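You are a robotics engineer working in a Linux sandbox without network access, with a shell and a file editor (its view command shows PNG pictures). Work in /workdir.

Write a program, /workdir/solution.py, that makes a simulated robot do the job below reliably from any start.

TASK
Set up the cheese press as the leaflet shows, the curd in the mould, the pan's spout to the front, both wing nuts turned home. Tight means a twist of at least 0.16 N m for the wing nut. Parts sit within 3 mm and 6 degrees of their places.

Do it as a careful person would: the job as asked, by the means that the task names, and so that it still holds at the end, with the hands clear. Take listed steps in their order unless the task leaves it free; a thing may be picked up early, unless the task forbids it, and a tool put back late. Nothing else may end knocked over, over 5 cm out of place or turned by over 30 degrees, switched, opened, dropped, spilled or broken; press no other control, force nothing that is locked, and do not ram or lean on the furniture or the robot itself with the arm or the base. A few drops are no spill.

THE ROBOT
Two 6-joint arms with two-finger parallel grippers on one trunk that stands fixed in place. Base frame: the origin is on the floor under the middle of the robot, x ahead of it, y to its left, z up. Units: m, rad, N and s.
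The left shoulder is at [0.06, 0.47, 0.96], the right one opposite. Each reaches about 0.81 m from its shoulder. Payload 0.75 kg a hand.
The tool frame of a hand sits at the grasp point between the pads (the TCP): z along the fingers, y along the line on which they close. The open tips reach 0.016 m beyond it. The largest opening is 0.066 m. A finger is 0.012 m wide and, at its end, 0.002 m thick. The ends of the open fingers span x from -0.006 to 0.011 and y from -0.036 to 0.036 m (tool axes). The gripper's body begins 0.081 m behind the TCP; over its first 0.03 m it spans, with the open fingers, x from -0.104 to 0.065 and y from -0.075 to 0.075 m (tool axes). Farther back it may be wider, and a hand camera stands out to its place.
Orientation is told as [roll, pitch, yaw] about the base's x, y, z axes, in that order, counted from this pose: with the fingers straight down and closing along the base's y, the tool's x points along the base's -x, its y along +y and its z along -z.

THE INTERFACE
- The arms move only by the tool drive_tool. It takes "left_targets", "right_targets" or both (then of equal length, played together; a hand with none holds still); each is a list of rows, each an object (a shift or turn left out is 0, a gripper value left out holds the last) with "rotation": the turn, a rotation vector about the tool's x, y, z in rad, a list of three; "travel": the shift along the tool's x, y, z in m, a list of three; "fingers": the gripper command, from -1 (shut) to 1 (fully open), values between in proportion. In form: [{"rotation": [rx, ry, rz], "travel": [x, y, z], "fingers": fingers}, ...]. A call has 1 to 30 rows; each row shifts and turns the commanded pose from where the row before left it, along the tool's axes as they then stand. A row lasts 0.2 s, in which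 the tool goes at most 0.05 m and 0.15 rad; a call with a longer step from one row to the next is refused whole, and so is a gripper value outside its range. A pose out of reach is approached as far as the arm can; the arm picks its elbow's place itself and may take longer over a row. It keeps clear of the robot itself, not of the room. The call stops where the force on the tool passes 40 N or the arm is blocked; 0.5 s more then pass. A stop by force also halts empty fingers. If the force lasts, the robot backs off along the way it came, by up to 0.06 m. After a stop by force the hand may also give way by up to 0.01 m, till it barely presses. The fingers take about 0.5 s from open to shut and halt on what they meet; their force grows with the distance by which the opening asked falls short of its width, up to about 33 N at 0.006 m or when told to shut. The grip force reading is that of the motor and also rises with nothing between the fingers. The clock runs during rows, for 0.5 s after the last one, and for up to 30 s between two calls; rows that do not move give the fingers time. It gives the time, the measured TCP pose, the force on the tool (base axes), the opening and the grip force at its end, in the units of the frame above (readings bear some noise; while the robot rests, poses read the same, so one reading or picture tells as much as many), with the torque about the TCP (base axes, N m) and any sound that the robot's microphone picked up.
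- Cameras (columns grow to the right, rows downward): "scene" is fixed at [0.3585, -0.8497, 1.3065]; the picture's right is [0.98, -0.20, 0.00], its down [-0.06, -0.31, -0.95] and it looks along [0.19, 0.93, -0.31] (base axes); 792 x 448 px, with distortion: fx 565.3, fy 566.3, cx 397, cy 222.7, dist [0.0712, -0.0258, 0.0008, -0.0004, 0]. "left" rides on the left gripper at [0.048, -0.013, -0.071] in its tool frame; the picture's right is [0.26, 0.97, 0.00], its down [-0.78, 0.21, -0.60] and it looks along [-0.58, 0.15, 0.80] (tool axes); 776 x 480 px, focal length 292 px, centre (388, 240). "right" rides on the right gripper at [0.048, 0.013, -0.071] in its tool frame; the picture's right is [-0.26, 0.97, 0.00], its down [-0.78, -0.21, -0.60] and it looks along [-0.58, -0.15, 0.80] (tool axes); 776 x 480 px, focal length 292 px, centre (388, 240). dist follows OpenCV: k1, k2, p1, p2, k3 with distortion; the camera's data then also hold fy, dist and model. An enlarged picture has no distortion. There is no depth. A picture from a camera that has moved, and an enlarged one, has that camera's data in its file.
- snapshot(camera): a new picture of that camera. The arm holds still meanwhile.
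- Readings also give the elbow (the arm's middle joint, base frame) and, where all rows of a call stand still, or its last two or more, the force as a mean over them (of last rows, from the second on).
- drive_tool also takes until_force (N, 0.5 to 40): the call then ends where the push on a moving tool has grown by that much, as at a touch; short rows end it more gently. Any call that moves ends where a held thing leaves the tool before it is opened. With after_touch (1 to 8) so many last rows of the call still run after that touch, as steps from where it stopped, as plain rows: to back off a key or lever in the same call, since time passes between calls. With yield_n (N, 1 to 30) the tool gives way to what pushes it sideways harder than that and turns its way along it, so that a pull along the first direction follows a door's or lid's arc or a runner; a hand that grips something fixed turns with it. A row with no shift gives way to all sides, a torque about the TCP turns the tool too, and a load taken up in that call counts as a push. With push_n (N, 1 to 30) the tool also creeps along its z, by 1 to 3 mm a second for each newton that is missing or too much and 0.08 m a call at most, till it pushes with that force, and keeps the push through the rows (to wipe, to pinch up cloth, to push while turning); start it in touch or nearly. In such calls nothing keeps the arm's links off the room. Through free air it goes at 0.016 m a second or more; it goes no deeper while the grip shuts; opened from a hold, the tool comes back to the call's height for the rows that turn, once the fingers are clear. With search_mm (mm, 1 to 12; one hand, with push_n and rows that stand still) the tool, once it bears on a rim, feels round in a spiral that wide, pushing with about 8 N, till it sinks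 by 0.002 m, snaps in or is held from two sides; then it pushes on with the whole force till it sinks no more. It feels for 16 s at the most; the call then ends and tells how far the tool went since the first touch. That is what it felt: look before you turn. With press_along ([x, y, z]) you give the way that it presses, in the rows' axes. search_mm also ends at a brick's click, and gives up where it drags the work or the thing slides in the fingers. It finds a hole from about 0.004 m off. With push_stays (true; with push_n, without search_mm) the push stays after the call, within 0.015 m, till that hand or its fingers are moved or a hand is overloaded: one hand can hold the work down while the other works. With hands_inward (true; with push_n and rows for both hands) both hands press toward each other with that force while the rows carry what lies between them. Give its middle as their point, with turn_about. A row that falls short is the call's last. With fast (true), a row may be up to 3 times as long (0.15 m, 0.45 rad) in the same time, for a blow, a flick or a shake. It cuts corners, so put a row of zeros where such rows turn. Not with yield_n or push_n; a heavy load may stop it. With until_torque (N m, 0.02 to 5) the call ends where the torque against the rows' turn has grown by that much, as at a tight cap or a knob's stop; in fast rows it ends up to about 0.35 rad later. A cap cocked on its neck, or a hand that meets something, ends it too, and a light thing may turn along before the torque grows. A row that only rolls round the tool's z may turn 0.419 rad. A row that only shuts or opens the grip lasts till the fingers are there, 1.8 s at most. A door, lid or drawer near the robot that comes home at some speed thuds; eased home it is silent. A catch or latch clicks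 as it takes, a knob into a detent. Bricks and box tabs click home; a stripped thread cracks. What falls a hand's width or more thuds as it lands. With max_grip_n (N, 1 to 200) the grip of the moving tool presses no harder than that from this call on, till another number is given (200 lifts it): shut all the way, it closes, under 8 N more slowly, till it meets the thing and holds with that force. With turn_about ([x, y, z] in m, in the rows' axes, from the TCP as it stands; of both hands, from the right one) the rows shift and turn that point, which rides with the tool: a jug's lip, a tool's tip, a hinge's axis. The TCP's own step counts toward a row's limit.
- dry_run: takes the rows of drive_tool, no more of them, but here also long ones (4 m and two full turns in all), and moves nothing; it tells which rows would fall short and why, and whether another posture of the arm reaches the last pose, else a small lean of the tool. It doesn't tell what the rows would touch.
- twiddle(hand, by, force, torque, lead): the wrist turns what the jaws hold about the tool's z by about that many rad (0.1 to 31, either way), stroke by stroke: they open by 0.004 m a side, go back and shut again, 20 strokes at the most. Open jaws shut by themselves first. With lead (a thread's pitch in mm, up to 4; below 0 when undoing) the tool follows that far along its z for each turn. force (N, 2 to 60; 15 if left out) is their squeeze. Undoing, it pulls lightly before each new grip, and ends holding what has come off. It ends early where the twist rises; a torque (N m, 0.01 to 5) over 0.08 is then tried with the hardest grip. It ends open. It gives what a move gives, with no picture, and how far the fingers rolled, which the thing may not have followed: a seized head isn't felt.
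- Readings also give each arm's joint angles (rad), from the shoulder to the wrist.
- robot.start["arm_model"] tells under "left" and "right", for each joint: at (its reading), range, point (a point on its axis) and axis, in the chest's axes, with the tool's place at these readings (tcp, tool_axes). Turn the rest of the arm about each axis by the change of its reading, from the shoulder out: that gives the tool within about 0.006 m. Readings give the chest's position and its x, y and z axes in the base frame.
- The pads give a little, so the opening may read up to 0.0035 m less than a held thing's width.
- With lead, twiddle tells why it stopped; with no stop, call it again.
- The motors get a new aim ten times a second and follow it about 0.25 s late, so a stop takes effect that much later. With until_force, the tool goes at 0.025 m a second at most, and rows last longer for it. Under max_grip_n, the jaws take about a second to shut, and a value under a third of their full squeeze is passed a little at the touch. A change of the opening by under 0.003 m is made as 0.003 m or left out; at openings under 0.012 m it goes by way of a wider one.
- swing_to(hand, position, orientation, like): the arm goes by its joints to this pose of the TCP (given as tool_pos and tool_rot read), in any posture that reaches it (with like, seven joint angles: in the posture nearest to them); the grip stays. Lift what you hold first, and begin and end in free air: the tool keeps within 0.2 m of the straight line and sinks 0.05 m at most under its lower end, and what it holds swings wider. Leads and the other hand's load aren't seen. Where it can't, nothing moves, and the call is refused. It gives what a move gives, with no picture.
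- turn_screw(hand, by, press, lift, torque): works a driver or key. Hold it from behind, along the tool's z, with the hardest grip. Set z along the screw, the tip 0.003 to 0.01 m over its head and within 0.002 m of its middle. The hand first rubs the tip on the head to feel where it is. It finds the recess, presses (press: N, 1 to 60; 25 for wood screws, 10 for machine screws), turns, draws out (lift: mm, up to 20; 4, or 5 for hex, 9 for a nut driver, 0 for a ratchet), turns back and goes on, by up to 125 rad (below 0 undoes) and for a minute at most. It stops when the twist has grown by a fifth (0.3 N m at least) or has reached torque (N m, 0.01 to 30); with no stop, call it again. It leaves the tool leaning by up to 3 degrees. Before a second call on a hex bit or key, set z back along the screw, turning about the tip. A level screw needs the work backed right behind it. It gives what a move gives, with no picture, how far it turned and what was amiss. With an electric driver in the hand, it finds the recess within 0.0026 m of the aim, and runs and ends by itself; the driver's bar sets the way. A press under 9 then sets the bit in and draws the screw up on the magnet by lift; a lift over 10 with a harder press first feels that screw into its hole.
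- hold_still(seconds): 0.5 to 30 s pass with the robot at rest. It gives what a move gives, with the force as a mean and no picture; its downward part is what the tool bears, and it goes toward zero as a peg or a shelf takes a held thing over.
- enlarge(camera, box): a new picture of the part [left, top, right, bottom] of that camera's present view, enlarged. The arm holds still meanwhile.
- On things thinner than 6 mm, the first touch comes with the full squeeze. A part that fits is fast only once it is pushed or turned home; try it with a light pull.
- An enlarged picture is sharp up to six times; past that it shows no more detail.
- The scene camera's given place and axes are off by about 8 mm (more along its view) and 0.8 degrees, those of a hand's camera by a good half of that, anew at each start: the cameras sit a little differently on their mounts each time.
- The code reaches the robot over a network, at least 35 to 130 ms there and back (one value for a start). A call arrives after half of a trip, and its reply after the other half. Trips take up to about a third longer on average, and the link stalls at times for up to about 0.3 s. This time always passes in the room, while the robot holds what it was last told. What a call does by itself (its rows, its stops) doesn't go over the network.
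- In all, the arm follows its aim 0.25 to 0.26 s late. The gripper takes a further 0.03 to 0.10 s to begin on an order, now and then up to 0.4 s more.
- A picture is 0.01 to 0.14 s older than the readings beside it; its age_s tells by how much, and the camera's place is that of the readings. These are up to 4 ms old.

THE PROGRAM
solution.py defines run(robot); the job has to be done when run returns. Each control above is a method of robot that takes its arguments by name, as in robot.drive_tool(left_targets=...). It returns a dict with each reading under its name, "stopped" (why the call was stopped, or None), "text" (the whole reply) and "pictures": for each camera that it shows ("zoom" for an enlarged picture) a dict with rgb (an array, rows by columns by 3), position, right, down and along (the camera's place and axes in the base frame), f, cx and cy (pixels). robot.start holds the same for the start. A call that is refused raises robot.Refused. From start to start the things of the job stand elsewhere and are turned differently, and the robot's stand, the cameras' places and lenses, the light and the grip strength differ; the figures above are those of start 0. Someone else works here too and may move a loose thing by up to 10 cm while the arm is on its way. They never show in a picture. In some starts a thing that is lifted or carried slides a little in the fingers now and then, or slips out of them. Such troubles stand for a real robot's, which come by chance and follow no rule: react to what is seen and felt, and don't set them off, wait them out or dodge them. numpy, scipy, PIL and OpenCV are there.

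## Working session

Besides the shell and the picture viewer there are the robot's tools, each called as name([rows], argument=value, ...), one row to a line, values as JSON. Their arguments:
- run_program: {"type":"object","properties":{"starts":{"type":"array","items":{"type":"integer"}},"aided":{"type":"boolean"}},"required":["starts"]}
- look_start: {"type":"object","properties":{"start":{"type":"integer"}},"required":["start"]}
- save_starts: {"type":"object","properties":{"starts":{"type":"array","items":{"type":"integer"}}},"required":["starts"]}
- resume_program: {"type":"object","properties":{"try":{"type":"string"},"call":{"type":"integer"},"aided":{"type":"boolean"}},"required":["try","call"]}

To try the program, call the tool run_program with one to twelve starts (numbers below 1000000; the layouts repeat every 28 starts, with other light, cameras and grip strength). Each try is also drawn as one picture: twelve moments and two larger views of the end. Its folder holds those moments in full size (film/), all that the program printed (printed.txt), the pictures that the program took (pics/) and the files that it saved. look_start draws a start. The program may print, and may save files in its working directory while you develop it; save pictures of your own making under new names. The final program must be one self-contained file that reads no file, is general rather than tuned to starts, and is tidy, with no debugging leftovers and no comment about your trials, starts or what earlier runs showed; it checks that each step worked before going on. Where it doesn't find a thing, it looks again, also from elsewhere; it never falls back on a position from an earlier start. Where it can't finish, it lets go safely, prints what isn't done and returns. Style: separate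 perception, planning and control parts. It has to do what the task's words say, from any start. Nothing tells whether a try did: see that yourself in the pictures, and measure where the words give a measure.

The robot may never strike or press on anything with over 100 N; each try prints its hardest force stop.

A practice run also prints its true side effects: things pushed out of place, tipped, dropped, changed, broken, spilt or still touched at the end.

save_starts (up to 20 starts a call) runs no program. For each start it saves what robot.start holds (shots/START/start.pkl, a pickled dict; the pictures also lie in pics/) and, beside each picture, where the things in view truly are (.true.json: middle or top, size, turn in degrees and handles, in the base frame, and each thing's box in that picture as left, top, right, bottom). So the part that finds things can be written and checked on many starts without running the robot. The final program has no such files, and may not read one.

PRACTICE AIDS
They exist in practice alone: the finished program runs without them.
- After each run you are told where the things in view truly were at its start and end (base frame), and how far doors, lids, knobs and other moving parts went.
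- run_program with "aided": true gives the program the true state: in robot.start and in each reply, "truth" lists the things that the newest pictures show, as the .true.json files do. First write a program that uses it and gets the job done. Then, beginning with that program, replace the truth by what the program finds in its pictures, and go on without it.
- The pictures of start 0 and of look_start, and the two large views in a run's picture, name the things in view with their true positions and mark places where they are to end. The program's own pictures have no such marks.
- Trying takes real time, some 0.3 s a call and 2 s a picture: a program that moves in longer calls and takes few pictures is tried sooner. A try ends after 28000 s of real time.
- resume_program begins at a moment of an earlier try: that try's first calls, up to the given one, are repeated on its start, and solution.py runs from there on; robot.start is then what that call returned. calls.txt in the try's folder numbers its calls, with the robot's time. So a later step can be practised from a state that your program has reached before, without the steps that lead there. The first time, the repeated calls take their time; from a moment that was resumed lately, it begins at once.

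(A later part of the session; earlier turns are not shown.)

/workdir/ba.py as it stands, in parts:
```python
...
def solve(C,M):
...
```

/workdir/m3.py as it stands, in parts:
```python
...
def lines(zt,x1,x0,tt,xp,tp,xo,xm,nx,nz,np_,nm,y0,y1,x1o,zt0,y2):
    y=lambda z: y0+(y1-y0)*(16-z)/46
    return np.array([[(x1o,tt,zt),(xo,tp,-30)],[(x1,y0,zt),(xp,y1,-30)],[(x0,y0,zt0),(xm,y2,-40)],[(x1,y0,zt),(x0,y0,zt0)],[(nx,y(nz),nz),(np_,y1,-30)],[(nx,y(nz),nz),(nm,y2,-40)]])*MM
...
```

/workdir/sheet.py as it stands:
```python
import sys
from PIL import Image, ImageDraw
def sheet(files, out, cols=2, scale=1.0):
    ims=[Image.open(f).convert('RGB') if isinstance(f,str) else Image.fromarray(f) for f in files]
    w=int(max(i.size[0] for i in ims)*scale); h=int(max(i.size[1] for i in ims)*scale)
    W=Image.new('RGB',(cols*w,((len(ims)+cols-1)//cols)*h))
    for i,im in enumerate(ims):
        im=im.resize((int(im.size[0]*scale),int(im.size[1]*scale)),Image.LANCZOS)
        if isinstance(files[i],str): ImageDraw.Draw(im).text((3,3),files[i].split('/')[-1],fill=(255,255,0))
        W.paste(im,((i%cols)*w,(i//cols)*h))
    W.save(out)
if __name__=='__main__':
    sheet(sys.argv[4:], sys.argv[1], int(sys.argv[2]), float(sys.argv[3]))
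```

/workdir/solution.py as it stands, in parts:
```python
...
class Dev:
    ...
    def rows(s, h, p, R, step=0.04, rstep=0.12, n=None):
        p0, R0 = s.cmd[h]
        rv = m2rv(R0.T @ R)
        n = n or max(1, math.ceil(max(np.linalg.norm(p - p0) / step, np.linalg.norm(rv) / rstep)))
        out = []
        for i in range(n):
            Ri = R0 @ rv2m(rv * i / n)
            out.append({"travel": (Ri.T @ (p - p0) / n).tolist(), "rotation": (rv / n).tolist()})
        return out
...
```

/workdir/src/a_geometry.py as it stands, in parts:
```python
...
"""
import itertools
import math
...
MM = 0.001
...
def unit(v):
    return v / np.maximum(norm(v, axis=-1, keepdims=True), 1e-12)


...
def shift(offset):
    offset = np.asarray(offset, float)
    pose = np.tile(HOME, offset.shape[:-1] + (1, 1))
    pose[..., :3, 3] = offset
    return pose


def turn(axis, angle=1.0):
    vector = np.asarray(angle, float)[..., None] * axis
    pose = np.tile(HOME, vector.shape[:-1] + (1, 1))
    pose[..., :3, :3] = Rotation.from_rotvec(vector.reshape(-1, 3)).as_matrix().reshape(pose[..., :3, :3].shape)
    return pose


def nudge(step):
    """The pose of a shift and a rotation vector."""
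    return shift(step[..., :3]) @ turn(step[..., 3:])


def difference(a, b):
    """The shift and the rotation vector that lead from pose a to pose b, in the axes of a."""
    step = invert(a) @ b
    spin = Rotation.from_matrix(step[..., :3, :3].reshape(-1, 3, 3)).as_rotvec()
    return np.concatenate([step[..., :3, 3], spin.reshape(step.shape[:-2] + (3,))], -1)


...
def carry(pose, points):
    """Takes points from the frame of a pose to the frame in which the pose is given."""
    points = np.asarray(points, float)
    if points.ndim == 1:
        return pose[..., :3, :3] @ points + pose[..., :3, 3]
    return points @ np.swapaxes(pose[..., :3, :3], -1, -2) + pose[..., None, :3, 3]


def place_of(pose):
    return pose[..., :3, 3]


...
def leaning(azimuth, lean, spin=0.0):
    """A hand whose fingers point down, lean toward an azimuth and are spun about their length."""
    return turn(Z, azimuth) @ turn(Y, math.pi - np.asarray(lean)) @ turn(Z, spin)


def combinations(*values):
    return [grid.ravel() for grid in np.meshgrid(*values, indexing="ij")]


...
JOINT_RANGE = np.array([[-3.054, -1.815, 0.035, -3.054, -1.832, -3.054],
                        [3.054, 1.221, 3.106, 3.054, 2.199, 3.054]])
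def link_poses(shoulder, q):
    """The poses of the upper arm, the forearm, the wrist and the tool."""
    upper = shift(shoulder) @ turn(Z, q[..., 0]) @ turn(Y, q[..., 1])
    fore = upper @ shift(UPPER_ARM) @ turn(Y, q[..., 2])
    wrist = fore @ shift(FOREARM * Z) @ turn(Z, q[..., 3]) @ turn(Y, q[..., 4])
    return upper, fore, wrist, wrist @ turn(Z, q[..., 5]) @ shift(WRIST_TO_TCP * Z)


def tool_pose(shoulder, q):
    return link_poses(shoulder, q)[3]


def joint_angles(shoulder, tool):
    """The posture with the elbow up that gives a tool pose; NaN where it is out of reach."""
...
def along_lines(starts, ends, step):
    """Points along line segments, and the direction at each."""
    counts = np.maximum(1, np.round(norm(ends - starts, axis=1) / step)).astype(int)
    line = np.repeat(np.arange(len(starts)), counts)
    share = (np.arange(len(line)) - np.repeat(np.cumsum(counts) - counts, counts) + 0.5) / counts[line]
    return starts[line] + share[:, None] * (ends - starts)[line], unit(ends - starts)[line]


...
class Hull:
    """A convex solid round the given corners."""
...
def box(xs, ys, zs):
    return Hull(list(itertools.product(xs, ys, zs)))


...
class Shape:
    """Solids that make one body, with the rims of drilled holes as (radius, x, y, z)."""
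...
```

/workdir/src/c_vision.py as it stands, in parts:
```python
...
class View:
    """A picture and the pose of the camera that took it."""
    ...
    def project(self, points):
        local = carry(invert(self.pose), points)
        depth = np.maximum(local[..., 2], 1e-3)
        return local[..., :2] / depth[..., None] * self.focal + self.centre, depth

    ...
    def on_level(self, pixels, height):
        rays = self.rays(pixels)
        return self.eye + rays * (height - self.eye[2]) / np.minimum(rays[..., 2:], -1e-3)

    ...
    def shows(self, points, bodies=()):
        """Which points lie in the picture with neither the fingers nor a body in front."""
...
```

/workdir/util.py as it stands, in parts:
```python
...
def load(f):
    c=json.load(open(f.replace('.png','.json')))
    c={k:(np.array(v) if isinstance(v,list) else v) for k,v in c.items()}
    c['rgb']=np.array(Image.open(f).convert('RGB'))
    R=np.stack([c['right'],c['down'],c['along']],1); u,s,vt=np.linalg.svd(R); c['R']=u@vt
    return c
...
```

View /tmp/s1.png

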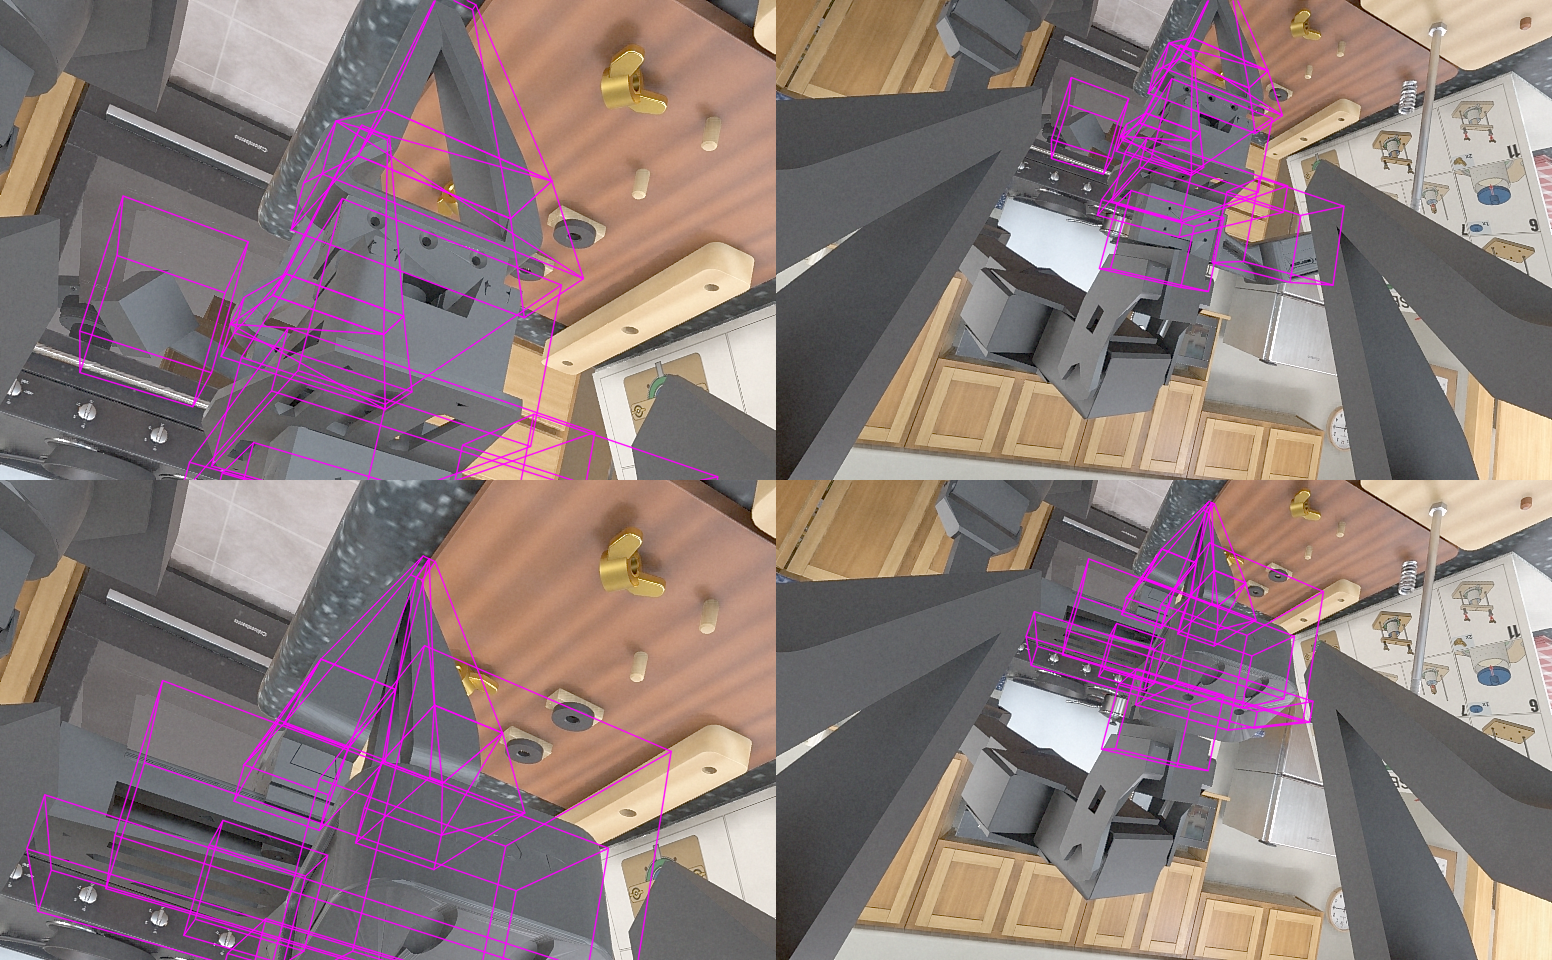

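```bash
cd /workdir; cat > src/b_models.py <<'EOF'


# ---- The hand, in the tool frame --------------------------------------------------------

FULL_OPENING = 0.066
CAMERA_MOUNT = {"left": nudge(np.array([0.04806, -0.01282, -0.07036, -0.54401, -0.4187, 1.26392])),
                "right": nudge(np.array([0.04806, 0.01274, -0.07101, -0.44755, -0.5824, 1.75929]))}
FINGER_TIP = np.array([3.9, 0, 16.1]) * MM

# A finger's corners as (x, distance out from the jaw, z).
FINGER_BLADE = ([(x, out, 16.1) for x in (-1.1, 8.9) for out in (0, 2)]
                + [(x, out, -40) for x in (-21.3, 19.6) for out in (5.6, 26.2)])
FINGER_ROOT = [(x, out, z) for x, z in ((-21, -38), (19, -38), (-28, -62), (31, -52), (22, -84), (-26, -84))
               for out in (5, 33)]
FINGER_EDGES = np.array([[(8.59, 2.05, 16.1), (18.04, 21.88, -30)], [(8.9, 0, 16.1), (17.53, 5.05, -30)],
                         [(-1.12, 0, 16.06), (-21.27, 5.52, -40)], [(8.9, 0, 16.1), (-1.12, 0, 16.06)],
                         [(2.35, 1.88, -1.25), (7.74, 5.05, -30)], [(2.35, 1.88, -1.25), (-11.16, 5.52, -40)]])
HAND_BODY = [box((-30, 28), (-75, 75), (-110, -81)), box((-105, -45), (-23, 23), (-132, -81)),
             box((42, 65), (-26, 26), (-100, -72)), box((-45, 30), (-30, 30), (-200, -110))]


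def both_fingers(corners, opening):
    return [(np.array(corners) + [0, opening / MM / 2, 0]) * [1, side, 1] for side in (1, -1)]


@functools.lru_cache(64)
def fingers_shape(opening):
    return Shape(*[Hull(corners) for piece in (FINGER_BLADE, FINGER_ROOT) for corners in both_fingers(piece, opening)])


class FingerEdges:
    """The sharp edges of the open fingers, which the hand's camera always sees."""
    centre, radius = np.array([0, 0, -0.01]), 0.04

    def __init__(self, opening):
        self.lines = np.concatenate(both_fingers(FINGER_EDGES, opening)) * MM

    def edges(self, _eye, step):
        return along_lines(self.lines[:, 0], self.lines[:, 1], step)

    @staticmethod
    def entry(_eye, rays):
        return np.full(len(rays), np.inf)
EOF
sed -i 's/^import itertools$/import functools\nimport itertools/' src/a_geometry.py
cat > sv.py <<'EOF'
exec(open('dev.py').read())
rng=np.random.default_rng(int(sys.argv[1]))
S=np.array([.06,-.47,.96]); M=CAMERA_MOUNT['right']; F=fingers_shape(.066)
HP=np.concatenate([F.corners]+[b.corners for b in HAND_BODY])
gx,gy=combinations(np.arange(.28,.8,.04),np.arange(-.72,.22,.04)); G=np.c_[gx,gy,0*gx+.915]
need=np.where((gx<.74)&(gy>-.68),1,.3)*np.where(gy>.1,.5,1)
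ctr=np.where((gy>-.12)|(gx>.66)|(gy<-.6),1,.25)*(gx>.33)
C=[]
dummy={'rgb':np.zeros((480,776,3),np.uint8),'f':292.2,'cx':388,'cy':240}
def cam(q,x): return tool_pose(S,q+x[:6])@nudge(x[6:12])@M
while len(C)<700:
    az=rng.uniform(-.3,1.1); r=rng.uniform(.2,.56); la=az+rng.uniform(-1.6,1.6); lean=rng.uniform(0,.9); sp=rng.uniform(-np.pi,np.pi)
    T=shift([S[0]+r*np.cos(az),S[1]+r*np.sin(az),0])@leaning(la,lean,sp); T[2,3]=1.195-carry(T,HP)[:,2].min()
    q=joint_angles(S,T)
    if np.isnan(q).any() or (q<JOINT_RANGE[0]+.2).any() or (q>JOINT_RANGE[1]-np.array([.2,.2,.2,.2,.08,.25])).any() or q[4]<.5 or q[2]<.55 or abs(q[3])>1.3: continue
    v=View(dummy,T@M); v.blockers=[(F,T)]; m=v.shows(G); ray=G-v.eye; d=norm(ray,axis=1); cs=-ray[:,2]/d
    w=m*np.clip((cs-.62)/.2,0,1)*np.clip(.45/d,0,1)
    if (w*need).sum()<45: continue
    px=v.project(G)[0]; J=np.zeros((len(G),2,13))
    for k in range(13):
        x=np.zeros(13); x[k]=1e-5; v.pose=cam(q,x); J[:,:,k]=(v.on_level(px,.915+x[12])-G)[:,:2]/1e-5
    C.append((q,w,J))
W=[joint_angles(S,shift([.06+r*np.cos(a),-.47+r*np.sin(a),z])@leaning(a,l,s)) for r,a,z,l,s in [(.5,.8,1.16,.5,0),(.45,.3,.94,0,1.5),(.45,.3,.94,0,-1.5),(.55,.7,.95,.3,0),(.4,.2,.94,.7,0)]]
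JW=[]
for q in W:
    T=tool_pose(S,q); p=place_of(T); Jq=np.zeros((3,13))
    for k in range(1,6):
        x=np.zeros(6); x[k]=1e-5; Jq[:,k]=(place_of(tool_pose(S,q+x))-p)/1e-5
    Jq[2,12]=-1; JW.append(Jq)
JW=np.concatenate(JW); prior=np.diag(np.array([.01,.03,.03,.06,.03,.06,3e-4,3e-4,3e-4,3e-3,3e-3,3e-3,.02])**-2.)
def score(ix):
    w=np.array([C[i][1] for i in ix]); J=np.array([C[i][2] for i in ix]); cov=(np.minimum(w.sum(0),2.2)/2.2*need).sum()/need.sum(); worst=(np.minimum(w.max(0),.6)/.6*need).sum()/need.sum()
    ww=w*ctr; tot=ww.sum(0)+1e-9; mean=(ww[:,:,None,None]*J).sum(0)/tot[:,None,None]; D=((J-mean)*np.sqrt(ww)[:,:,None,None]).reshape(-1,13)
    H=prior+D.T@D/(2e-3)**2; err=np.sqrt(np.trace(JW@np.linalg.solve(H,JW.T))/len(W))*1e3
    return cov+2*worst-.25*err,cov,worst,err
ix=list(rng.choice(len(C),7)); best=score(ix)
for it in range(9000):
    j=ix.copy(); j[rng.integers(7)]=rng.integers(len(C)); s=score(j)
    if s[0]>best[0]: ix,best=j,s
Q=np.array([C[i][0] for i in ix]); q0=np.array([1.05,.33,.85,0,1.98,1.05])
o=min(itertools.permutations(range(7)),key=lambda p:abs(np.diff(np.r_[[q0],Q[list(p)]],axis=0)).max(1).sum())
print(best); print(Q[list(o)].round(2).tolist())
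print((np.array([C[i][1] for i in ix]).sum(0).reshape(13,-1)[::-1,::-1]).round().astype(int))
EOF
OMP_NUM_THREADS=1 python3 sv.py 0 > /tmp/o0 & OMP_NUM_THREADS=1 python3 sv.py 1 > /tmp/o1; wait; cat /tmp/o0 /tmp/o1
```

```text
(np.float64(2.7408795733301803), np.float64(0.9404668677622295), np.float64(0.9750005495840602), np.float64(0.5983535744006796))
[[0.29, 0.34, 0.75, 0.74, 1.63, 1.43], [0.7, -0.11, 1.35, 0.41, 1.23, 2.07], [-0.31, 0.15, 1.0, 0.23, 1.41, 2.77], [-0.34, -0.53, 1.69, 0.67, 1.55, 1.22], [1.14, -0.03, 1.29, -0.7, 1.4, -2.69], [0.77, 0.13, 1.08, -0.45, 1.31, -2.56], [0.22, 0.3, 0.82, -0.93, 1.91, -2.85]]
[[0 0 0 0 0 1 1 1 2 2 2 2 2 2 2 2 2 1 1 2 2 2 1 1]
 [0 0 0 1 1 2 2 2 2 2 2 3 3 3 3 2 2 3 2 2 2 2 2 2]
 [0 0 1 1 2 2 2 2 2 3 3 3 3 3 3 3 4 3 3 2 2 2 2 2]
 [0 1 1 2 2 3 3 3 3 3 3 3 4 4 4 5 5 3 3 3 2 2 2 2]
 [1 1 2 2 3 3 3 3 3 4 4 5 4 4 5 5 5 3 3 3 3 2 1 1]
 [1 1 2 3 3 4 3 4 4 5 5 5 5 3 3 2 4 3 3 3 3 3 1 1]
 [1 2 2 3 3 3 4 4 4 5 5 5 5 4 3 3 3 2 2 3 3 3 3 1]
 [1 2 2 3 3 3 4 4 4 5 5 5 5 4 4 3 2 2 2 2 3 3 3 2]
 [1 2 2 3 3 3 4 4 4 4 4 4 4 4 3 4 2 2 2 3 3 3 3 3]
 [1 2 2 3 3 3 3 4 4 5 4 4 4 4 4 4 3 3 3 3 3 3 3 3]
 [1 2 2 3 3 3 3 4 4 5 5 4 4 4 5 3 3 4 3 3 3 3 3 3]
 [1 2 2 3 3 3 3 3 4 4 5 5 4 4 6 4 3 3 2 3 3 3 3 3]
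 [1 2 2 3 2 3 3 2 4 4 5 5 5 4 5 4 3 2 2 2 2 3 3 2]]
(np.float64(2.767710209011106), np.float64(0.9323162306922386), np.float64(0.987137036058598), np.float64(0.5555203751933157))
[[0.47, 0.27, 0.81, 0.22, 1.36, 1.73], [1.12, 0.19, 0.98, -0.1, 1.1, 1.77], [0.87, 0.13, 1.05, 0.25, 1.25, 2.43], [0.2, -0.91, 1.93, -0.08, 1.25, 2.68], [-0.58, 0.43, 0.56, 0.85, 2.03, 1.21], [0.55, 0.29, 0.83, -0.13, 1.28, -2.62], [0.23, 0.15, 1.03, -0.79, 1.68, -2.69]]
[[0 0 0 1 1 1 1 2 2 2 2 2 2 2 3 3 2 2 2 2 2 2 1 1]
 [0 0 0 1 2 2 2 2 2 2 2 2 2 3 3 3 3 2 2 2 2 2 2 2]
 [0 1 1 2 2 2 2 2 2 2 2 2 3 4 4 4 4 3 2 2 2 2 2 2]
 [1 1 1 1 3 2 2 2 2 2 2 1 4 4 4 4 4 3 3 2 2 2 2 2]
 [1 1 1 1 3 2 2 2 2 2 2 1 2 2 2 3 3 3 3 3 2 2 2 2]
 [1 1 1 2 3 3 3 3 3 4 4 3 3 3 3 3 3 2 2 3 2 2 2 2]
 [1 2 2 3 4 4 4 4 4 4 2 3 2 2 3 3 3 3 3 3 3 2 2 2]
 [2 2 2 3 3 3 3 3 3 3 4 3 3 3 3 2 3 3 4 3 3 2 2 2]
 [2 2 2 3 3 3 3 3 3 4 4 3 3 3 2 3 3 3 3 2 2 2 2 2]
 [2 2 2 3 3 4 3 3 4 4 4 4 4 3 3 3 3 3 3 2 2 2 2 1]
 [2 2 2 2 3 4 4 3 4 4 4 4 4 4 3 3 3 3 3 3 2 2 2 2]
 [2 2 2 2 3 3 3 3 4 4 4 4 5 1 2 3 3 3 3 3 2 2 2 2]
 [1 2 2 2 2 3 3 3 4 3 3 3 3 1 2 3 3 3 3 3 3 2 2 2]]
```

```bash
cd /workdir; cat > src/m_control.py <<'EOF'


# ======================================================================================
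# CONTROL
# ======================================================================================

class Arm:
    """One arm with its calibration. Postures are true joint angles: readings plus offsets."""

    FRICTION = np.array([1.5, 8.0, 7.0, 1.5, 3.5, 3.5]) * 1e-3
    FINGERS_DOWN = turn(Y, math.pi)

    def __init__(self, robot, side):
        self.robot, self.side = robot, side
        self.mirror = np.array([-1, 1, 1, -1, 1, -1] if side == "left" else [1] * 6)
        self.shoulder = np.array(robot.start["chest position"]) + [0.06, -0.47 * self.mirror[0], 0]
        self.offsets, self.mount = np.zeros(6), CAMERA_MOUNT[side]
        self.aim = None
        self.slack = np.array([-self.FRICTION, self.FRICTION])
        self.note(robot.start)

    def note(self, reply):
        tool = shift(reply[f"{self.side}_tool_pos"]) @ self.FINGERS_DOWN
        tool[:3, :3] = Rotation.from_euler("xyz", reply[f"{self.side}_tool_rot"]).as_matrix() @ tool[:3, :3]
        coarse = np.delete(reply[f"{self.side}_joint angles"], 2) * self.mirror
        fine = joint_angles(self.shoulder, tool)
        self.reading = fine if np.all(abs(fine - coarse) < 0.01) else coarse
        self.opening = reply[f"{self.side}_width"]
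        self.force = np.array(reply[f"{self.side}_force"])
        self.moment = np.array(reply[f"{self.side}_moment"])
        self.stopped = reply.get("stopped")

    @property
    def q(self):
        return self.reading + self.offsets

    @property
    def tool(self):
        return tool_pose(self.shoulder, self.q)

    def posture(self, tool):
        return joint_angles(self.shoulder, tool)

    def sag(self, q):
        """How far gravity pulls each joint from its aim."""
        upper, fore, wrist, tool = link_poses(self.shoulder, q)
        hand, arm = tool[..., :3, 2], fore[..., :3, 2]
        levers = [0 * hand, 2.5 * hand + 8.3 * arm + 15.3 * upper[..., :3, :3] @ unit(UPPER_ARM),
                  1.1 * hand + 8.7 * arm, 9.8 * hand, 3.8 * hand, -1.7 * tool[..., :3, 0]]
        axes = [0 * hand, upper[..., :3, 1], upper[..., :3, 1], arm, wrist[..., :3, 1], hand]
        return 1e-3 * np.stack([(np.cross(lever, -Z) * axis).sum(-1) for lever, axis in zip(levers, axes)], -1)

    def swing(self, q):
        """An absolute move through free air, after which the motors' aim is known."""
        aim = q - self.offsets - self.sag(q)
        tool = tool_pose(self.shoulder, aim)
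        turned = Rotation.from_matrix((tool @ self.FINGERS_DOWN)[:3, :3]).as_euler("xyz")
        self.note(self.robot.swing_to(hand=self.side, position=place_of(tool).tolist(), orientation=turned.tolist(),
                                      like=np.insert(aim * self.mirror, 2, 0).tolist()))
        self.aim = aim

    def lag(self):
        return self.aim - self.reading + self.sag(self.q)

    def paced(self, path, speed):
        """Postures along a path, one for each row, easing in and out."""
        path = np.concatenate([[self.q], path])
        tools = tool_pose(self.shoulder, path)
        steps = difference(tools[:-1], tools[1:])
        rows = np.maximum(norm(steps[:, :3], axis=1) / (0.2 * speed), norm(steps[:, 3:], axis=1) / min(0.3, 2 * speed))
        rows = np.r_[0, np.cumsum(np.maximum(rows, abs(np.diff(path, axis=0)).max(1) / 0.3) + 1e-9)]
        count = math.ceil(rows[-1]) + (2 if rows[-1] > 1 else 0)
        pace = np.minimum(np.minimum(np.arange(1, count + 1) / 2, np.arange(count, 0, -1) / 3), 1)
        marks = np.cumsum(pace) / pace.sum() * rows[-1]
        return np.stack([np.interp(marks, rows, column) for column in path.T], 1)

    def send(self, aims, fingers=None, **options):
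        """Plays joint aims as rows. False if the robot stopped on the way."""
        for first in range(0, len(aims), 30):
            chunk = np.concatenate([[self.aim], aims[first:first + 30]])
            tools = tool_pose(self.shoulder, chunk)
            steps = difference(tools[:-1], tools[1:])
            rows = [{"travel": step[:3].tolist(), "rotation": step[3:].tolist()} for step in steps]
            if fingers is not None:
                rows[0]["fingers"] = float(np.clip(2 * fingers / FULL_OPENING - 1, -1, 1))
            if norm(steps[:, :3], axis=1).max() > 0.049 or norm(steps[:, 3:], axis=1).max() > 0.149:
                options["fast"] = True
            self.note(self.robot.drive_tool(**{f"{self.side}_targets": rows}, **options))
            self.aim = chunk[-1]
            if self.stopped:
                return False
        return True

    def follow(self, path, speed=0.2, rest=0, **options):
        """Goes along postures, leading each joint by its sag and its friction."""
        postures = self.paced(path, speed)
        lead, last, way, aims = self.lag(), self.q, np.zeros(6), []
        for q in postures:
            moving = abs(q - last) > 3e-4
            way = np.where(moving, np.sign(q - last), way)
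            last = np.where(moving, q, last)
            lead = np.where(way == 0, lead, np.where(way > 0, self.slack[1], self.slack[0]))
            aims.append(last - self.offsets + lead)
        aims = np.array(aims) - self.sag(postures)
        if not self.send(np.concatenate([aims, aims[-1:].repeat(rest, 0)]), **options):
            return False
        for joint in np.flatnonzero(way):
            usual = way[joint] * self.FRICTION[joint]
            self.slack[int(way[joint] > 0), joint] = np.clip(self.lag()[joint], usual - 0.008, usual + 0.008)
        return True
EOF
cat > src/tap.txt <<'EOF'


# ---- development only ----
import pickle as _pk, time as _tm, traceback as _tb
class Tap:
    def __init__(s, robot):
        s._r = robot; s.start = robot.start; s.Refused = robot.Refused; s.log = []; s.last = robot.start; s.truth = {}; s._see(robot.start)
    def _see(s, r):
        if r.get("truth"): s.truth_now = r["truth"]
    def __getattr__(s, name):
        f = getattr(s._r, name)
        def g(**kw):
            t = _tm.time(); r = f(**kw); s._see(r)
            e = {k: v for k, v in r.items() if k != "pictures"}
            e["pictures"] = {c: {k: v for k, v in p.items() if k != "rgb"} for c, p in r.get("pictures", {}).items()}
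            e.update(n=len(s.log) + 1, name=name, kw=kw, real=_tm.time() - t, wall=t); s.log.append(e)
            if "time_s" in r: s.last = r
            return r
        return g
    def save(s): _pk.dump(s.log, open("log.pkl", "wb"))
np.set_printoptions(precision=2, suppress=True, linewidth=200)
EOF
cat > exp/e6.py <<'EOF'
SURVEY = np.array([[0.29, 0.34, 0.75, 0.74, 1.63, 1.43], [0.7, -0.11, 1.35, 0.41, 1.23, 2.07], [-0.31, 0.15, 1.0, 0.23, 1.41, 2.77], [-0.34, -0.53, 1.69, 0.67, 1.55, 1.22], [0.75,-0.15,1.2,0,1.95,0.0], [1.14, -0.03, 1.29, -0.7, 1.4, -2.69], [0.77, 0.13, 1.08, -0.45, 1.31, -2.56], [0.22, 0.3, 0.82, -0.93, 1.91, -2.85]])
PARK = np.array([-0.2,-0.8,1.85,0,1.8,0])
def run(robot):
    robot = Tap(robot); S = []; t0=_tm.time()
    rng = np.random.default_rng(1)
    for side in ("right", "left"):
        a = Arm(robot, side)
        q = a.q; q[1] -= .3; q[4] = 1.9; a.swing(q)
        for q in SURVEY * a.mirror:
            a.follow([q], 0.25, rest=1); S.append((side, 'big', q, a.q, a.aim, a.stopped))
            robot.snapshot(camera=side)
        if side == "right":
            for k in range(3):
                T = shift([0.3,-0.4,1.21] if k==0 else [.42,-.25,1.22] if k==1 else [.5,-.45,1.22]) @ leaning(.3, [.1,.5,.7][k])
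                a.follow([a.posture(T)], .25)
                for i in range(3):
                    G = shift(rng.normal(size=3) * [.01, .002, .001][i]) @ T; q = a.posture(G)
                    for j in range(3):
                        a.follow([q], .05, rest=k % 2); S.append((side, 'it%d' % j, q, a.q, a.aim, a.stopped))
                    a.send(a.aim[None]); S.append((side, 'wait', q, a.q, a.aim, a.stopped))
        a.follow([PARK * a.mirror], .25)
    _pk.dump(S, open('servo.pkl', 'wb')); robot.save(); print('sim', robot.last['time_s'], 'real', _tm.time()-t0, t0 % 10000)
EOF
cat > mk.sh <<'EOF'
#!/bin/bash
# mk.sh [experiment]: builds solution.py
cd /workdir
if [ -n "$1" ]; then cat src/[a-z]_*.py src/tap.txt $1 > solution.py; else cat src/[a-z]_*.py > solution.py; fi
python3 -m py_compile solution.py && wc -l solution.py
EOF
chmod +x mk.sh; ./mk.sh exp/e6.py
```

```text
637 solution.py
```

run_program(starts=[0,1,2,3,4,5], aided=true)

```text
start 0: the program ran to its end; ended at 91 s after 75 calls; force stops 0; side effects: none; picture: runs/010_start0/film.png
truly, at the start (base frame, m): press base middle [0.567, 0.145, 1.032], turned -114.0 degrees; drip pan middle [0.601, 0.557, 0.934], turned -90.0 degrees; draining grid middle [0.678, 0.382, 0.942], turned -87.0 degrees; cheese mould middle [0.458, 0.374, 0.962], turned 139.0 degrees; wrapped curd middle [0.468, 0.487, 0.952], turned -90.0 degrees; follower disc middle [0.43, 0.602, 0.939], turned 50.0 degrees; pusher block middle [0.446, -0.113, 0.957], turned -49.0 degrees; pressure bar middle [0.644, -0.208, 0.935], turned -93.0 degrees; press spring middle [0.414, -0.193, 0.935], turned 90.0 degrees; spring washer middle [0.558, -0.224, 0.935], turned -93.0 degrees; press spring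 middle [0.397, -0.304, 0.923], turned -96.0 degrees; spring washer middle [0.555, -0.288, 0.935], turned -93.0 degrees; wing nut middle [0.475, -0.208, 0.934], turned 128.0 degrees; wing nut middle [0.47, -0.274, 0.937], turned -93.0 degrees; press parts board middle [0.559, -0.204, 0.928], turned -93.0 degrees; dairy board middle [0.552, 0.472, 0.92], turned -90.0 degrees
truly, at the end (base frame, m): press base middle [0.567, 0.145, 1.032], turned -114.0 degrees; drip pan middle [0.601, 0.557, 0.934], turned -90.0 degrees; draining grid middle [0.678, 0.382, 0.942], turned -87.0 degrees; cheese mould middle [0.458, 0.374, 0.962], turned 139.0 degrees; wrapped curd middle [0.468, 0.487, 0.952], turned -90.0 degrees; follower disc middle [0.43, 0.602, 0.939], turned 50.0 degrees; pusher block middle [0.446, -0.113, 0.957], turned -49.0 degrees; pressure bar middle [0.644, -0.208, 0.935], turned -93.0 degrees; press spring middle [0.414, -0.193, 0.935], turned 90.0 degrees; spring washer middle [0.558, -0.224, 0.935], turned -93.0 degrees; press spring middle [0.397, -0.304, 0.923], turned -96.0 degrees; spring washer middle [0.555, -0.288, 0.935], turned -93.0 degrees; wing nut middle [0.475, -0.208, 0.934], turned 128.0 degrees; wing nut middle [0.47, -0.274, 0.937], turned -93.0 degrees; dairy board middle [0.552, 0.472, 0.92], turned -90.0 degrees
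sim 91.3 real 117.66966819763184 1541.4354634284973

start 1: the program ran to its end; ended at 92 s after 75 calls; force stops 0; side effects: none; picture: runs/010_start1/film.png
truly, at the start (base frame, m): press base middle [0.534, 0.095, 1.032], turned -178.0 degrees; drip pan middle [0.496, 0.479, 0.934], turned -92.0 degrees; draining grid middle [0.503, 0.282, 0.942], turned -137.0 degrees; cheese mould middle [0.369, 0.314, 0.962], turned -178.0 degrees; wrapped curd middle [0.36, 0.414, 0.952], turned -92.0 degrees; follower disc middle [0.372, 0.58, 0.935], turned -179.0 degrees; pusher block middle [0.293, -0.053, 0.933], turned -169.0 degrees; pressure bar middle [0.538, -0.283, 0.935], turned -89.0 degrees; press spring middle [0.495, -0.131, 0.945], turned -26.0 degrees; spring washer middle [0.453, -0.304, 0.935], turned -89.0 degrees; press spring middle [0.395, -0.18, 0.945], turned -113.0 degrees; spring washer middle [0.454, -0.369, 0.935], turned -89.0 degrees; wing nut middle [0.367, -0.265, 0.937], turned -89.0 degrees; wing nut middle [0.346, -0.354, 0.934], turned 37.0 degrees; press parts board middle [0.453, -0.284, 0.928], turned -89.0 degrees; dairy board middle [0.444, 0.396, 0.92], turned -92.0 degrees
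truly, at the end (base frame, m): press base middle [0.534, 0.095, 1.032], turned -178.0 degrees; drip pan middle [0.496, 0.479, 0.934], turned -92.0 degrees; draining grid middle [0.503, 0.282, 0.942], turned -137.0 degrees; cheese mould middle [0.369, 0.314, 0.962], turned -178.0 degrees; wrapped curd middle [0.36, 0.414, 0.952], turned -92.0 degrees; follower disc middle [0.372, 0.58, 0.935], turned -179.0 degrees; pusher block middle [0.293, -0.053, 0.933], turned -169.0 degrees; pressure bar middle [0.538, -0.283, 0.935], turned -89.0 degrees; press spring middle [0.495, -0.131, 0.945], turned -26.0 degrees; spring washer middle [0.453, -0.304, 0.935], turned -89.0 degrees; press spring middle [0.395, -0.18, 0.945], turned -113.0 degrees; spring washer middle [0.454, -0.369, 0.935], turned -89.0 degrees; wing nut middle [0.367, -0.265, 0.937], turned -89.0 degrees; wing nut middle [0.346, -0.354, 0.934], turned 37.0 degrees; dairy board middle [0.444, 0.396, 0.92], turned -92.0 degrees; press parts board middle [0.453, -0.284, 0.928], turned -89.0 degrees
truly, parts that move: citrus press lever turns from 0 (shut) to 112 (open) degrees: -0 at the start, -0 to -0 on the way, -0 at the end
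sim 92.1 real 125.33051919937134 1541.1072187423706

start 2: the program ran to its end; ended at 88 s after 75 calls; force stops 0; side effects: none; picture: runs/010_start2/film.png
truly, at the start (base frame, m): press base middle [0.573, 0.105, 1.032], turned -92.0 degrees; drip pan middle [0.52, 0.523, 0.934], turned 108.0 degrees; draining grid middle [0.508, 0.348, 0.942], turned -97.0 degrees; cheese mould middle [0.364, 0.352, 0.962], turned -1.0 degrees; wrapped curd middle [0.366, 0.467, 0.952], turned -4.0 degrees; follower disc middle [0.373, 0.597, 0.939], turned 30.0 degrees; pusher block middle [0.384, -0.085, 0.957], turned 178.0 degrees; pressure bar middle [0.509, -0.267, 0.935], turned 94.0 degrees; press spring middle [0.578, -0.128, 0.945], turned -60.0 degrees; spring washer middle [0.438, -0.241, 0.935], turned -93.0 degrees; press spring middle [0.396, -0.149, 0.945], turned 100.0 degrees; spring washer middle [0.435, -0.306, 0.935], turned -93.0 degrees; wing nut middle [0.335, -0.249, 0.934], turned -146.0 degrees; wing nut middle [0.344, -0.311, 0.934], turned -48.0 degrees; press parts board middle [0.439, -0.221, 0.928], turned -93.0 degrees; dairy board middle [0.453, 0.431, 0.92], turned -97.0 degrees
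truly, at the end (base frame, m): press base middle [0.573, 0.105, 1.032], turned -92.0 degrees; drip pan middle [0.52, 0.523, 0.934], turned 108.0 degrees; draining grid middle [0.508, 0.348, 0.942], turned -97.0 degrees; cheese mould middle [0.364, 0.352, 0.962], turned -1.0 degrees; wrapped curd middle [0.366, 0.467, 0.952], turned -4.0 degrees; follower disc middle [0.373, 0.597, 0.939], turned 30.0 degrees; pusher block middle [0.384, -0.085, 0.957], turned 178.0 degrees; pressure bar middle [0.509, -0.267, 0.935], turned 94.0 degrees; press spring middle [0.578, -0.128, 0.945], turned -60.0 degrees; spring washer middle [0.438, -0.241, 0.935], turned -93.0 degrees; press spring middle [0.396, -0.149, 0.945], turned 100.0 degrees; spring washer middle [0.435, -0.306, 0.935], turned -93.0 degrees; wing nut middle [0.335, -0.249, 0.934], turned -146.0 degrees; wing nut middle [0.344, -0.311, 0.934], turned -48.0 degrees; dairy board middle [0.453, 0.431, 0.92], turned -97.0 degrees; press parts board middle [0.439, -0.221, 0.928], turned -93.0 degrees
truly, parts that move: baking cabinet left drawer slides from 0 (shut) to 424 (open) mm: 0 at the start, 0 to 0 on the way, 0 at the end; citrus press lever turns from 0 (shut) to 112 (open) degrees: -0 at the start, -0 to -0 on the way, -0 at the end
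sim 87.9 real 120.80099701881409 1541.3411202430725

start 3: the program ran to its end; ended at 87 s after 75 calls; force stops 0; side effects: none; picture: runs/010_start3/film.png
truly, at the start (base frame, m): press base middle [0.506, -0.035, 1.032], turned -91.0 degrees; drip pan middle [0.508, 0.4, 0.934], turned -90.0 degrees; draining grid middle [0.534, 0.178, 0.942], turned 104.0 degrees; cheese mould middle [0.385, 0.215, 0.962], turned -90.0 degrees; wrapped curd middle [0.375, 0.33, 0.952], turned -90.0 degrees; follower disc middle [0.393, 0.516, 0.929], turned 6.0 degrees; pusher block middle [0.352, -0.485, 0.957], turned -97.0 degrees; pressure bar middle [0.563, -0.424, 0.935], turned 92.0 degrees; press spring middle [0.577, -0.228, 0.945], turned 80.0 degrees; spring washer middle [0.465, -0.354, 0.935], turned -91.0 degrees; press spring middle [0.428, -0.474, 0.945], turned 46.0 degrees; spring washer middle [0.464, -0.419, 0.935], turned -91.0 degrees; wing nut middle [0.411, -0.218, 0.934], turned 146.0 degrees; wing nut middle [0.391, -0.375, 0.934], turned 53.0 degrees; dairy board middle [0.46, 0.315, 0.92], turned -90.0 degrees; press parts board middle [0.465, -0.334, 0.928], turned -91.0 degrees
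truly, at the end (base frame, m): press base middle [0.506, -0.035, 1.032], turned -91.0 degrees; drip pan middle [0.508, 0.4, 0.934], turned -90.0 degrees; draining grid middle [0.534, 0.178, 0.942], turned 104.0 degrees; cheese mould middle [0.385, 0.215, 0.962], turned -90.0 degrees; wrapped curd middle [0.375, 0.33, 0.952], turned -90.0 degrees; follower disc middle [0.393, 0.516, 0.929], turned 6.0 degrees; pusher block middle [0.352, -0.485, 0.957], turned -97.0 degrees; pressure bar middle [0.563, -0.424, 0.935], turned 92.0 degrees; press spring middle [0.577, -0.228, 0.945], turned 80.0 degrees; spring washer middle [0.465, -0.354, 0.935], turned -91.0 degrees; press spring middle [0.428, -0.474, 0.945], turned 46.0 degrees; spring washer middle [0.464, -0.419, 0.935], turned -91.0 degrees; wing nut middle [0.411, -0.218, 0.934], turned 146.0 degrees; wing nut middle [0.391, -0.375, 0.934], turned 53.0 degrees; press parts board middle [0.465, -0.334, 0.928], turned -91.0 degrees; dairy board middle [0.46, 0.315, 0.92], turned -90.0 degrees
truly, parts that move: jar cabinet right drawer slides from 0 (shut) to 424 (open) mm: 0 at the start, 0 to 0 on the way, 0 at the end; citrus press lever turns from 0 (shut) to 112 (open) degrees: -0 at the start, -0 to -0 on the way, -0 at the end
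sim 86.7 real 116.52467679977417 1583.9235570430756

start 4: the program ran to its end; ended at 89 s after 75 calls; force stops 0; side effects: none; picture: runs/010_start4/film.png
truly, at the start (base frame, m): press base middle [0.583, -0.121, 1.032], turned 174.0 degrees; drip pan middle [0.511, 0.328, 0.934], turned -82.0 degrees; draining grid middle [0.586, 0.154, 0.942], turned -138.0 degrees; cheese mould middle [0.414, 0.145, 0.962], turned 85.0 degrees; wrapped curd middle [0.388, 0.241, 0.952], turned -82.0 degrees; follower disc middle [0.368, 0.389, 0.938], turned 175.0 degrees; pusher block middle [0.403, -0.357, 0.957], turned 104.0 degrees; pressure bar middle [0.571, -0.429, 0.935], turned 97.0 degrees; press spring middle [0.314, -0.271, 0.935], turned 163.0 degrees; spring washer middle [0.46, -0.465, 0.935], turned -90.0 degrees; press spring middle [0.327, -0.591, 0.945], turned 61.0 degrees; spring washer middle [0.46, -0.53, 0.935], turned -90.0 degrees; wing nut middle [0.373, -0.433, 0.934], turned 56.0 degrees; wing nut middle [0.391, -0.516, 0.934], turned -94.0 degrees; press parts board middle [0.46, -0.445, 0.928], turned -90.0 degrees; dairy board middle [0.475, 0.237, 0.92], turned -82.0 degrees
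truly, at the end (base frame, m): press base middle [0.583, -0.121, 1.032], turned 174.0 degrees; drip pan middle [0.511, 0.328, 0.934], turned -82.0 degrees; draining grid middle [0.586, 0.154, 0.942], turned -138.0 degrees; cheese mould middle [0.414, 0.145, 0.962], turned 85.0 degrees; wrapped curd middle [0.388, 0.241, 0.952], turned -82.0 degrees; follower disc middle [0.368, 0.389, 0.938], turned 175.0 degrees; pusher block middle [0.403, -0.357, 0.957], turned 104.0 degrees; pressure bar middle [0.571, -0.429, 0.935], turned 97.0 degrees; press spring middle [0.314, -0.271, 0.935], turned 163.0 degrees; spring washer middle [0.46, -0.465, 0.935], turned -90.0 degrees; press spring middle [0.327, -0.591, 0.945], turned 61.0 degrees; spring washer middle [0.46, -0.53, 0.935], turned -90.0 degrees; wing nut middle [0.373, -0.433, 0.934], turned 56.0 degrees; wing nut middle [0.391, -0.516, 0.934], turned -94.0 degrees; press parts board middle [0.46, -0.445, 0.928], turned -90.0 degrees
truly, parts that move: jar cabinet right drawer slides from 0 (shut) to 424 (open) mm: 0 at the start, 0 to 0 on the way, 0 at the end
sim 89.0 real 117.32717442512512 1541.0935530662537

start 5: the program ran to its end; ended at 88 s after 75 calls; force stops 0; side effects: none; picture: runs/010_start5/film.png
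truly, at the start (base frame, m): press base middle [0.539, 0.129, 1.032], turned -84.0 degrees; drip pan middle [0.552, 0.556, 0.934], turned -93.0 degrees; draining grid middle [0.556, 0.356, 0.942], turned 91.0 degrees; cheese mould middle [0.419, 0.378, 0.962], turned -93.0 degrees; wrapped curd middle [0.415, 0.493, 0.952], turned -93.0 degrees; follower disc middle [0.422, 0.654, 0.936], turned 4.0 degrees; pusher block middle [0.466, -0.117, 0.957], turned -9.0 degrees; pressure bar middle [0.468, -0.367, 0.933], turned -166.0 degrees; press spring middle [0.361, -0.049, 0.935], turned 80.0 degrees; spring washer middle [0.512, -0.216, 0.935], turned -90.0 degrees; press spring middle [0.625, -0.117, 0.945], turned -176.0 degrees; spring washer middle [0.513, -0.281, 0.935], turned -90.0 degrees; wing nut middle [0.422, -0.211, 0.934], turned 39.0 degrees; wing nut middle [0.428, -0.272, 0.937], turned -90.0 degrees; press parts board middle [0.512, -0.196, 0.928], turned -90.0 degrees; dairy board middle [0.499, 0.474, 0.92], turned -93.0 degrees
truly, at the end (base frame, m): press base middle [0.539, 0.129, 1.032], turned -84.0 degrees; drip pan middle [0.552, 0.556, 0.934], turned -93.0 degrees; draining grid middle [0.556, 0.356, 0.942], turned 91.0 degrees; cheese mould middle [0.419, 0.378, 0.962], turned -93.0 degrees; wrapped curd middle [0.415, 0.493, 0.952], turned -93.0 degrees; follower disc middle [0.422, 0.654, 0.936], turned 4.0 degrees; pusher block middle [0.466, -0.117, 0.957], turned -9.0 degrees; pressure bar middle [0.468, -0.367, 0.933], turned -166.0 degrees; press spring middle [0.361, -0.049, 0.935], turned 80.0 degrees; spring washer middle [0.512, -0.216, 0.935], turned -90.0 degrees; press spring middle [0.625, -0.117, 0.945], turned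 -176.0 degrees; spring washer middle [0.513, -0.281, 0.935], turned -90.0 degrees; wing nut middle [0.422, -0.211, 0.934], turned 39.0 degrees; wing nut middle [0.428, -0.272, 0.937], turned -90.0 degrees; dairy board middle [0.499, 0.474, 0.92], turned -93.0 degrees
truly, parts that move: citrus press lever turns from 0 (shut) to 112 (open) degrees: -0 at the start, -0 to -0 on the way, -0 at the end; baking cabinet left drawer slides from 0 (shut) to 424 (open) mm: 0 at the start, 0 to 0 on the way, 0 at the end
sim 87.7 real 114.1600034236908 1586.400848865509
```

```bash
cd /workdir; cat > t8.py <<'EOF'
exec(open('dev.py').read())
SH={'left':np.array([.06,.47,.96]),'right':np.array([.06,-.47,.96])}
R={}
for s in range(6):
    S=pickle.load(open(f'runs/010_start{s}/servo.pkl','rb')); k=0
    for side,tag,q,qa,aim,st in S:
        e=norm(place_of(tool_pose(SH[side],qa))-place_of(tool_pose(SH[side],q)))*1e3
        grp=(k//12) if tag!='big' else -1; k+=tag!='big'
        R.setdefault((grp,tag),[]).append(np.r_[e,(qa-q)*1e3])
        if s==1 and 8<k<=24 and tag!='big': print(tag,'%.2f'%e,(qa-q)*1e3,(aim-qa)*1e3,st)
for k,v in R.items(): v=np.array(v); print(k,len(v),'mm median %.2f max %.2f'%(np.median(v[:,0]),v[:,0].max()),np.sqrt((v[:,1:]**2).mean(0)))
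L=pickle.load(open('runs/010_start1/log.pkl','rb')); t=0
for e in L[:22]:
    if 'time_s' in e: print(e['name'],len(e['kw'].get('right_targets',[])),e['kw'].get('fast'),round(e['time_s']-t,1),round(e['real'],1),end=' | '); t=e['time_s']
    else: print(e['name'],round(e['real'],1),end=' | ')
EOF
python3 t8.py
```

```text
it0 0.43 [-0.39 -2.6   1.61  1.18 -1.99  0.08] [ -1.66  -0.01 -15.44  -3.66  -4.63   1.72] None
it1 0.56 [-1.93 -1.49  1.17  1.38 -4.67 -1.38] [  5.84   1.44 -16.61  -5.06   1.39   3.19] None
it2 1.63 [ 3.92  5.14 -3.96 -2.61 -0.21  2.87] [  1.91  -3.72 -12.64  -2.45   1.61   1.55] None
wait 1.62 [ 3.75  5.31 -4.49 -2.38  0.15  0.81] [  2.08  -3.89 -12.11  -2.69   1.25   3.62] None
it0 2.28 [-0.63  0.19  7.21  0.58 -6.45  0.55] [  6.99   3.94 -30.37  -6.35   6.68   1.17] None
it1 1.55 [ 1.27  4.43 -2.19 -1.77  4.54  3.17] [  5.22  -0.27 -20.96  -4.17   2.14  -1.99] None
it2 4.75 [-2.85  3.73  7.22 -0.43  4.87 -2.71] [  1.19 -21.14  -6.93  -2.54  -2.13   0.71] None
wait 4.77 [-2.93  3.2   7.89 -0.4   4.73 -2.75] [  1.27 -20.61  -7.6   -2.58  -1.98   0.75] None
it0 0.99 [-3.22  0.93 -2.45  2.32  3.95 -3.08] [  8.44 -21.71  -4.57  -6.52  -6.12   9.62] None
it1 1.51 [ 1.31  2.77 -2.95 -1.74 -3.48  1.14] [  7.13 -24.48  -1.63  -4.81  -2.65   8.48] None
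it2 1.21 [-1.3  -1.    1.07  2.    4.55 -1.15] [  2.49 -23.43  -2.71  -4.58  -2.43   1.85] None
wait 1.28 [-1.54 -1.22  1.34  2.12  4.47 -1.36] [  2.74 -23.21  -2.97  -4.69  -2.35   2.06] None
it0 2.38 [-2.01  3.06  2.64  2.67 -3.29 -2.7 ] [  4.5    1.09 -23.7   -7.44   0.65   4.55] None
it1 3.08 [ 4.54 -0.1  -7.09 -5.33 -1.76  7.29] [  2.6  -23.46 -16.17  -2.13  -0.69   1.19] None
it2 2.37 [ 5.63 -4.04  1.63 -3.91  2.48  1.1 ] [ -1.13 -19.53  -4.32  -0.68  -3.15   3.4 ] None
wait 2.37 [ 5.63 -4.04  1.63 -3.91  2.48  1.1 ] [ -1.13 -19.53  -4.32  -0.68  -3.15   3.4 ] None
(-1, 'big') 96 mm median 2.57 max 6.87 [4.1  5.65 9.8  4.64 5.03 6.25]
(0, 'it0') 18 mm median 1.56 max 3.26 [4.84 4.69 4.33 3.72 3.16 4.79]
(0, 'it1') 18 mm median 1.24 max 2.51 [3.33 2.57 3.16 3.48 3.   3.8 ]
(0, 'it2') 18 mm median 1.07 max 2.50 [2.76 2.57 2.8  2.92 2.13 3.41]
(0, 'wait') 18 mm median 1.23 max 2.69 [2.74 2.74 3.09 2.76 2.37 3.23]
(1, 'it0') 18 mm median 1.42 max 3.30 [3.23 3.16 5.57 2.94 5.1  4.2 ]
(1, 'it1') 18 mm median 1.06 max 3.63 [2.36 2.81 5.23 2.84 4.71 3.71]
(1, 'it2') 18 mm median 1.59 max 4.75 [2.7  3.28 4.17 2.57 4.68 3.38]
(1, 'wait') 18 mm median 1.56 max 4.77 [2.69 3.16 4.53 2.68 4.82 3.39]
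(2, 'it0') 18 mm median 1.19 max 3.36 [3.21 3.38 5.61 5.07 4.06 5.24]
(2, 'it1') 18 mm median 1.13 max 2.14 [3.49 2.54 4.24 5.74 3.24 6.06]
(2, 'it2') 18 mm median 1.15 max 3.04 [2.17 3.19 4.98 3.82 3.44 3.99]
(2, 'wait') 18 mm median 1.22 max 3.36 [2.39 3.41 5.3  3.67 3.64 3.66]
swing_to 0 None 1.2 1.3 | drive_tool 9 True 2.4 2.4 | snapshot 1.8 | drive_tool 7 None 2.2 2.1 | snapshot 2.7 | drive_tool 13 True 3.4 3.4 | snapshot 1.5 | drive_tool 9 True 2.6 2.1 | snapshot 2.7 | drive_tool 11 True 3.0 3.0 | snapshot 1.6 | drive_tool 14 True 3.6 3.4 | snapshot 2.1 | drive_tool 6 None 2.0 1.9 | snapshot 1.4 | drive_tool 10 True 2.8 3.1 | snapshot 1.7 | drive_tool 12 True 3.3 3.3 | drive_tool 4 None 1.4 2.4 | drive_tool 1 None 0.9 0.8 | drive_tool 1 None 0.8 0.9 | drive_tool 1 None 0.8 0.9 | 
```

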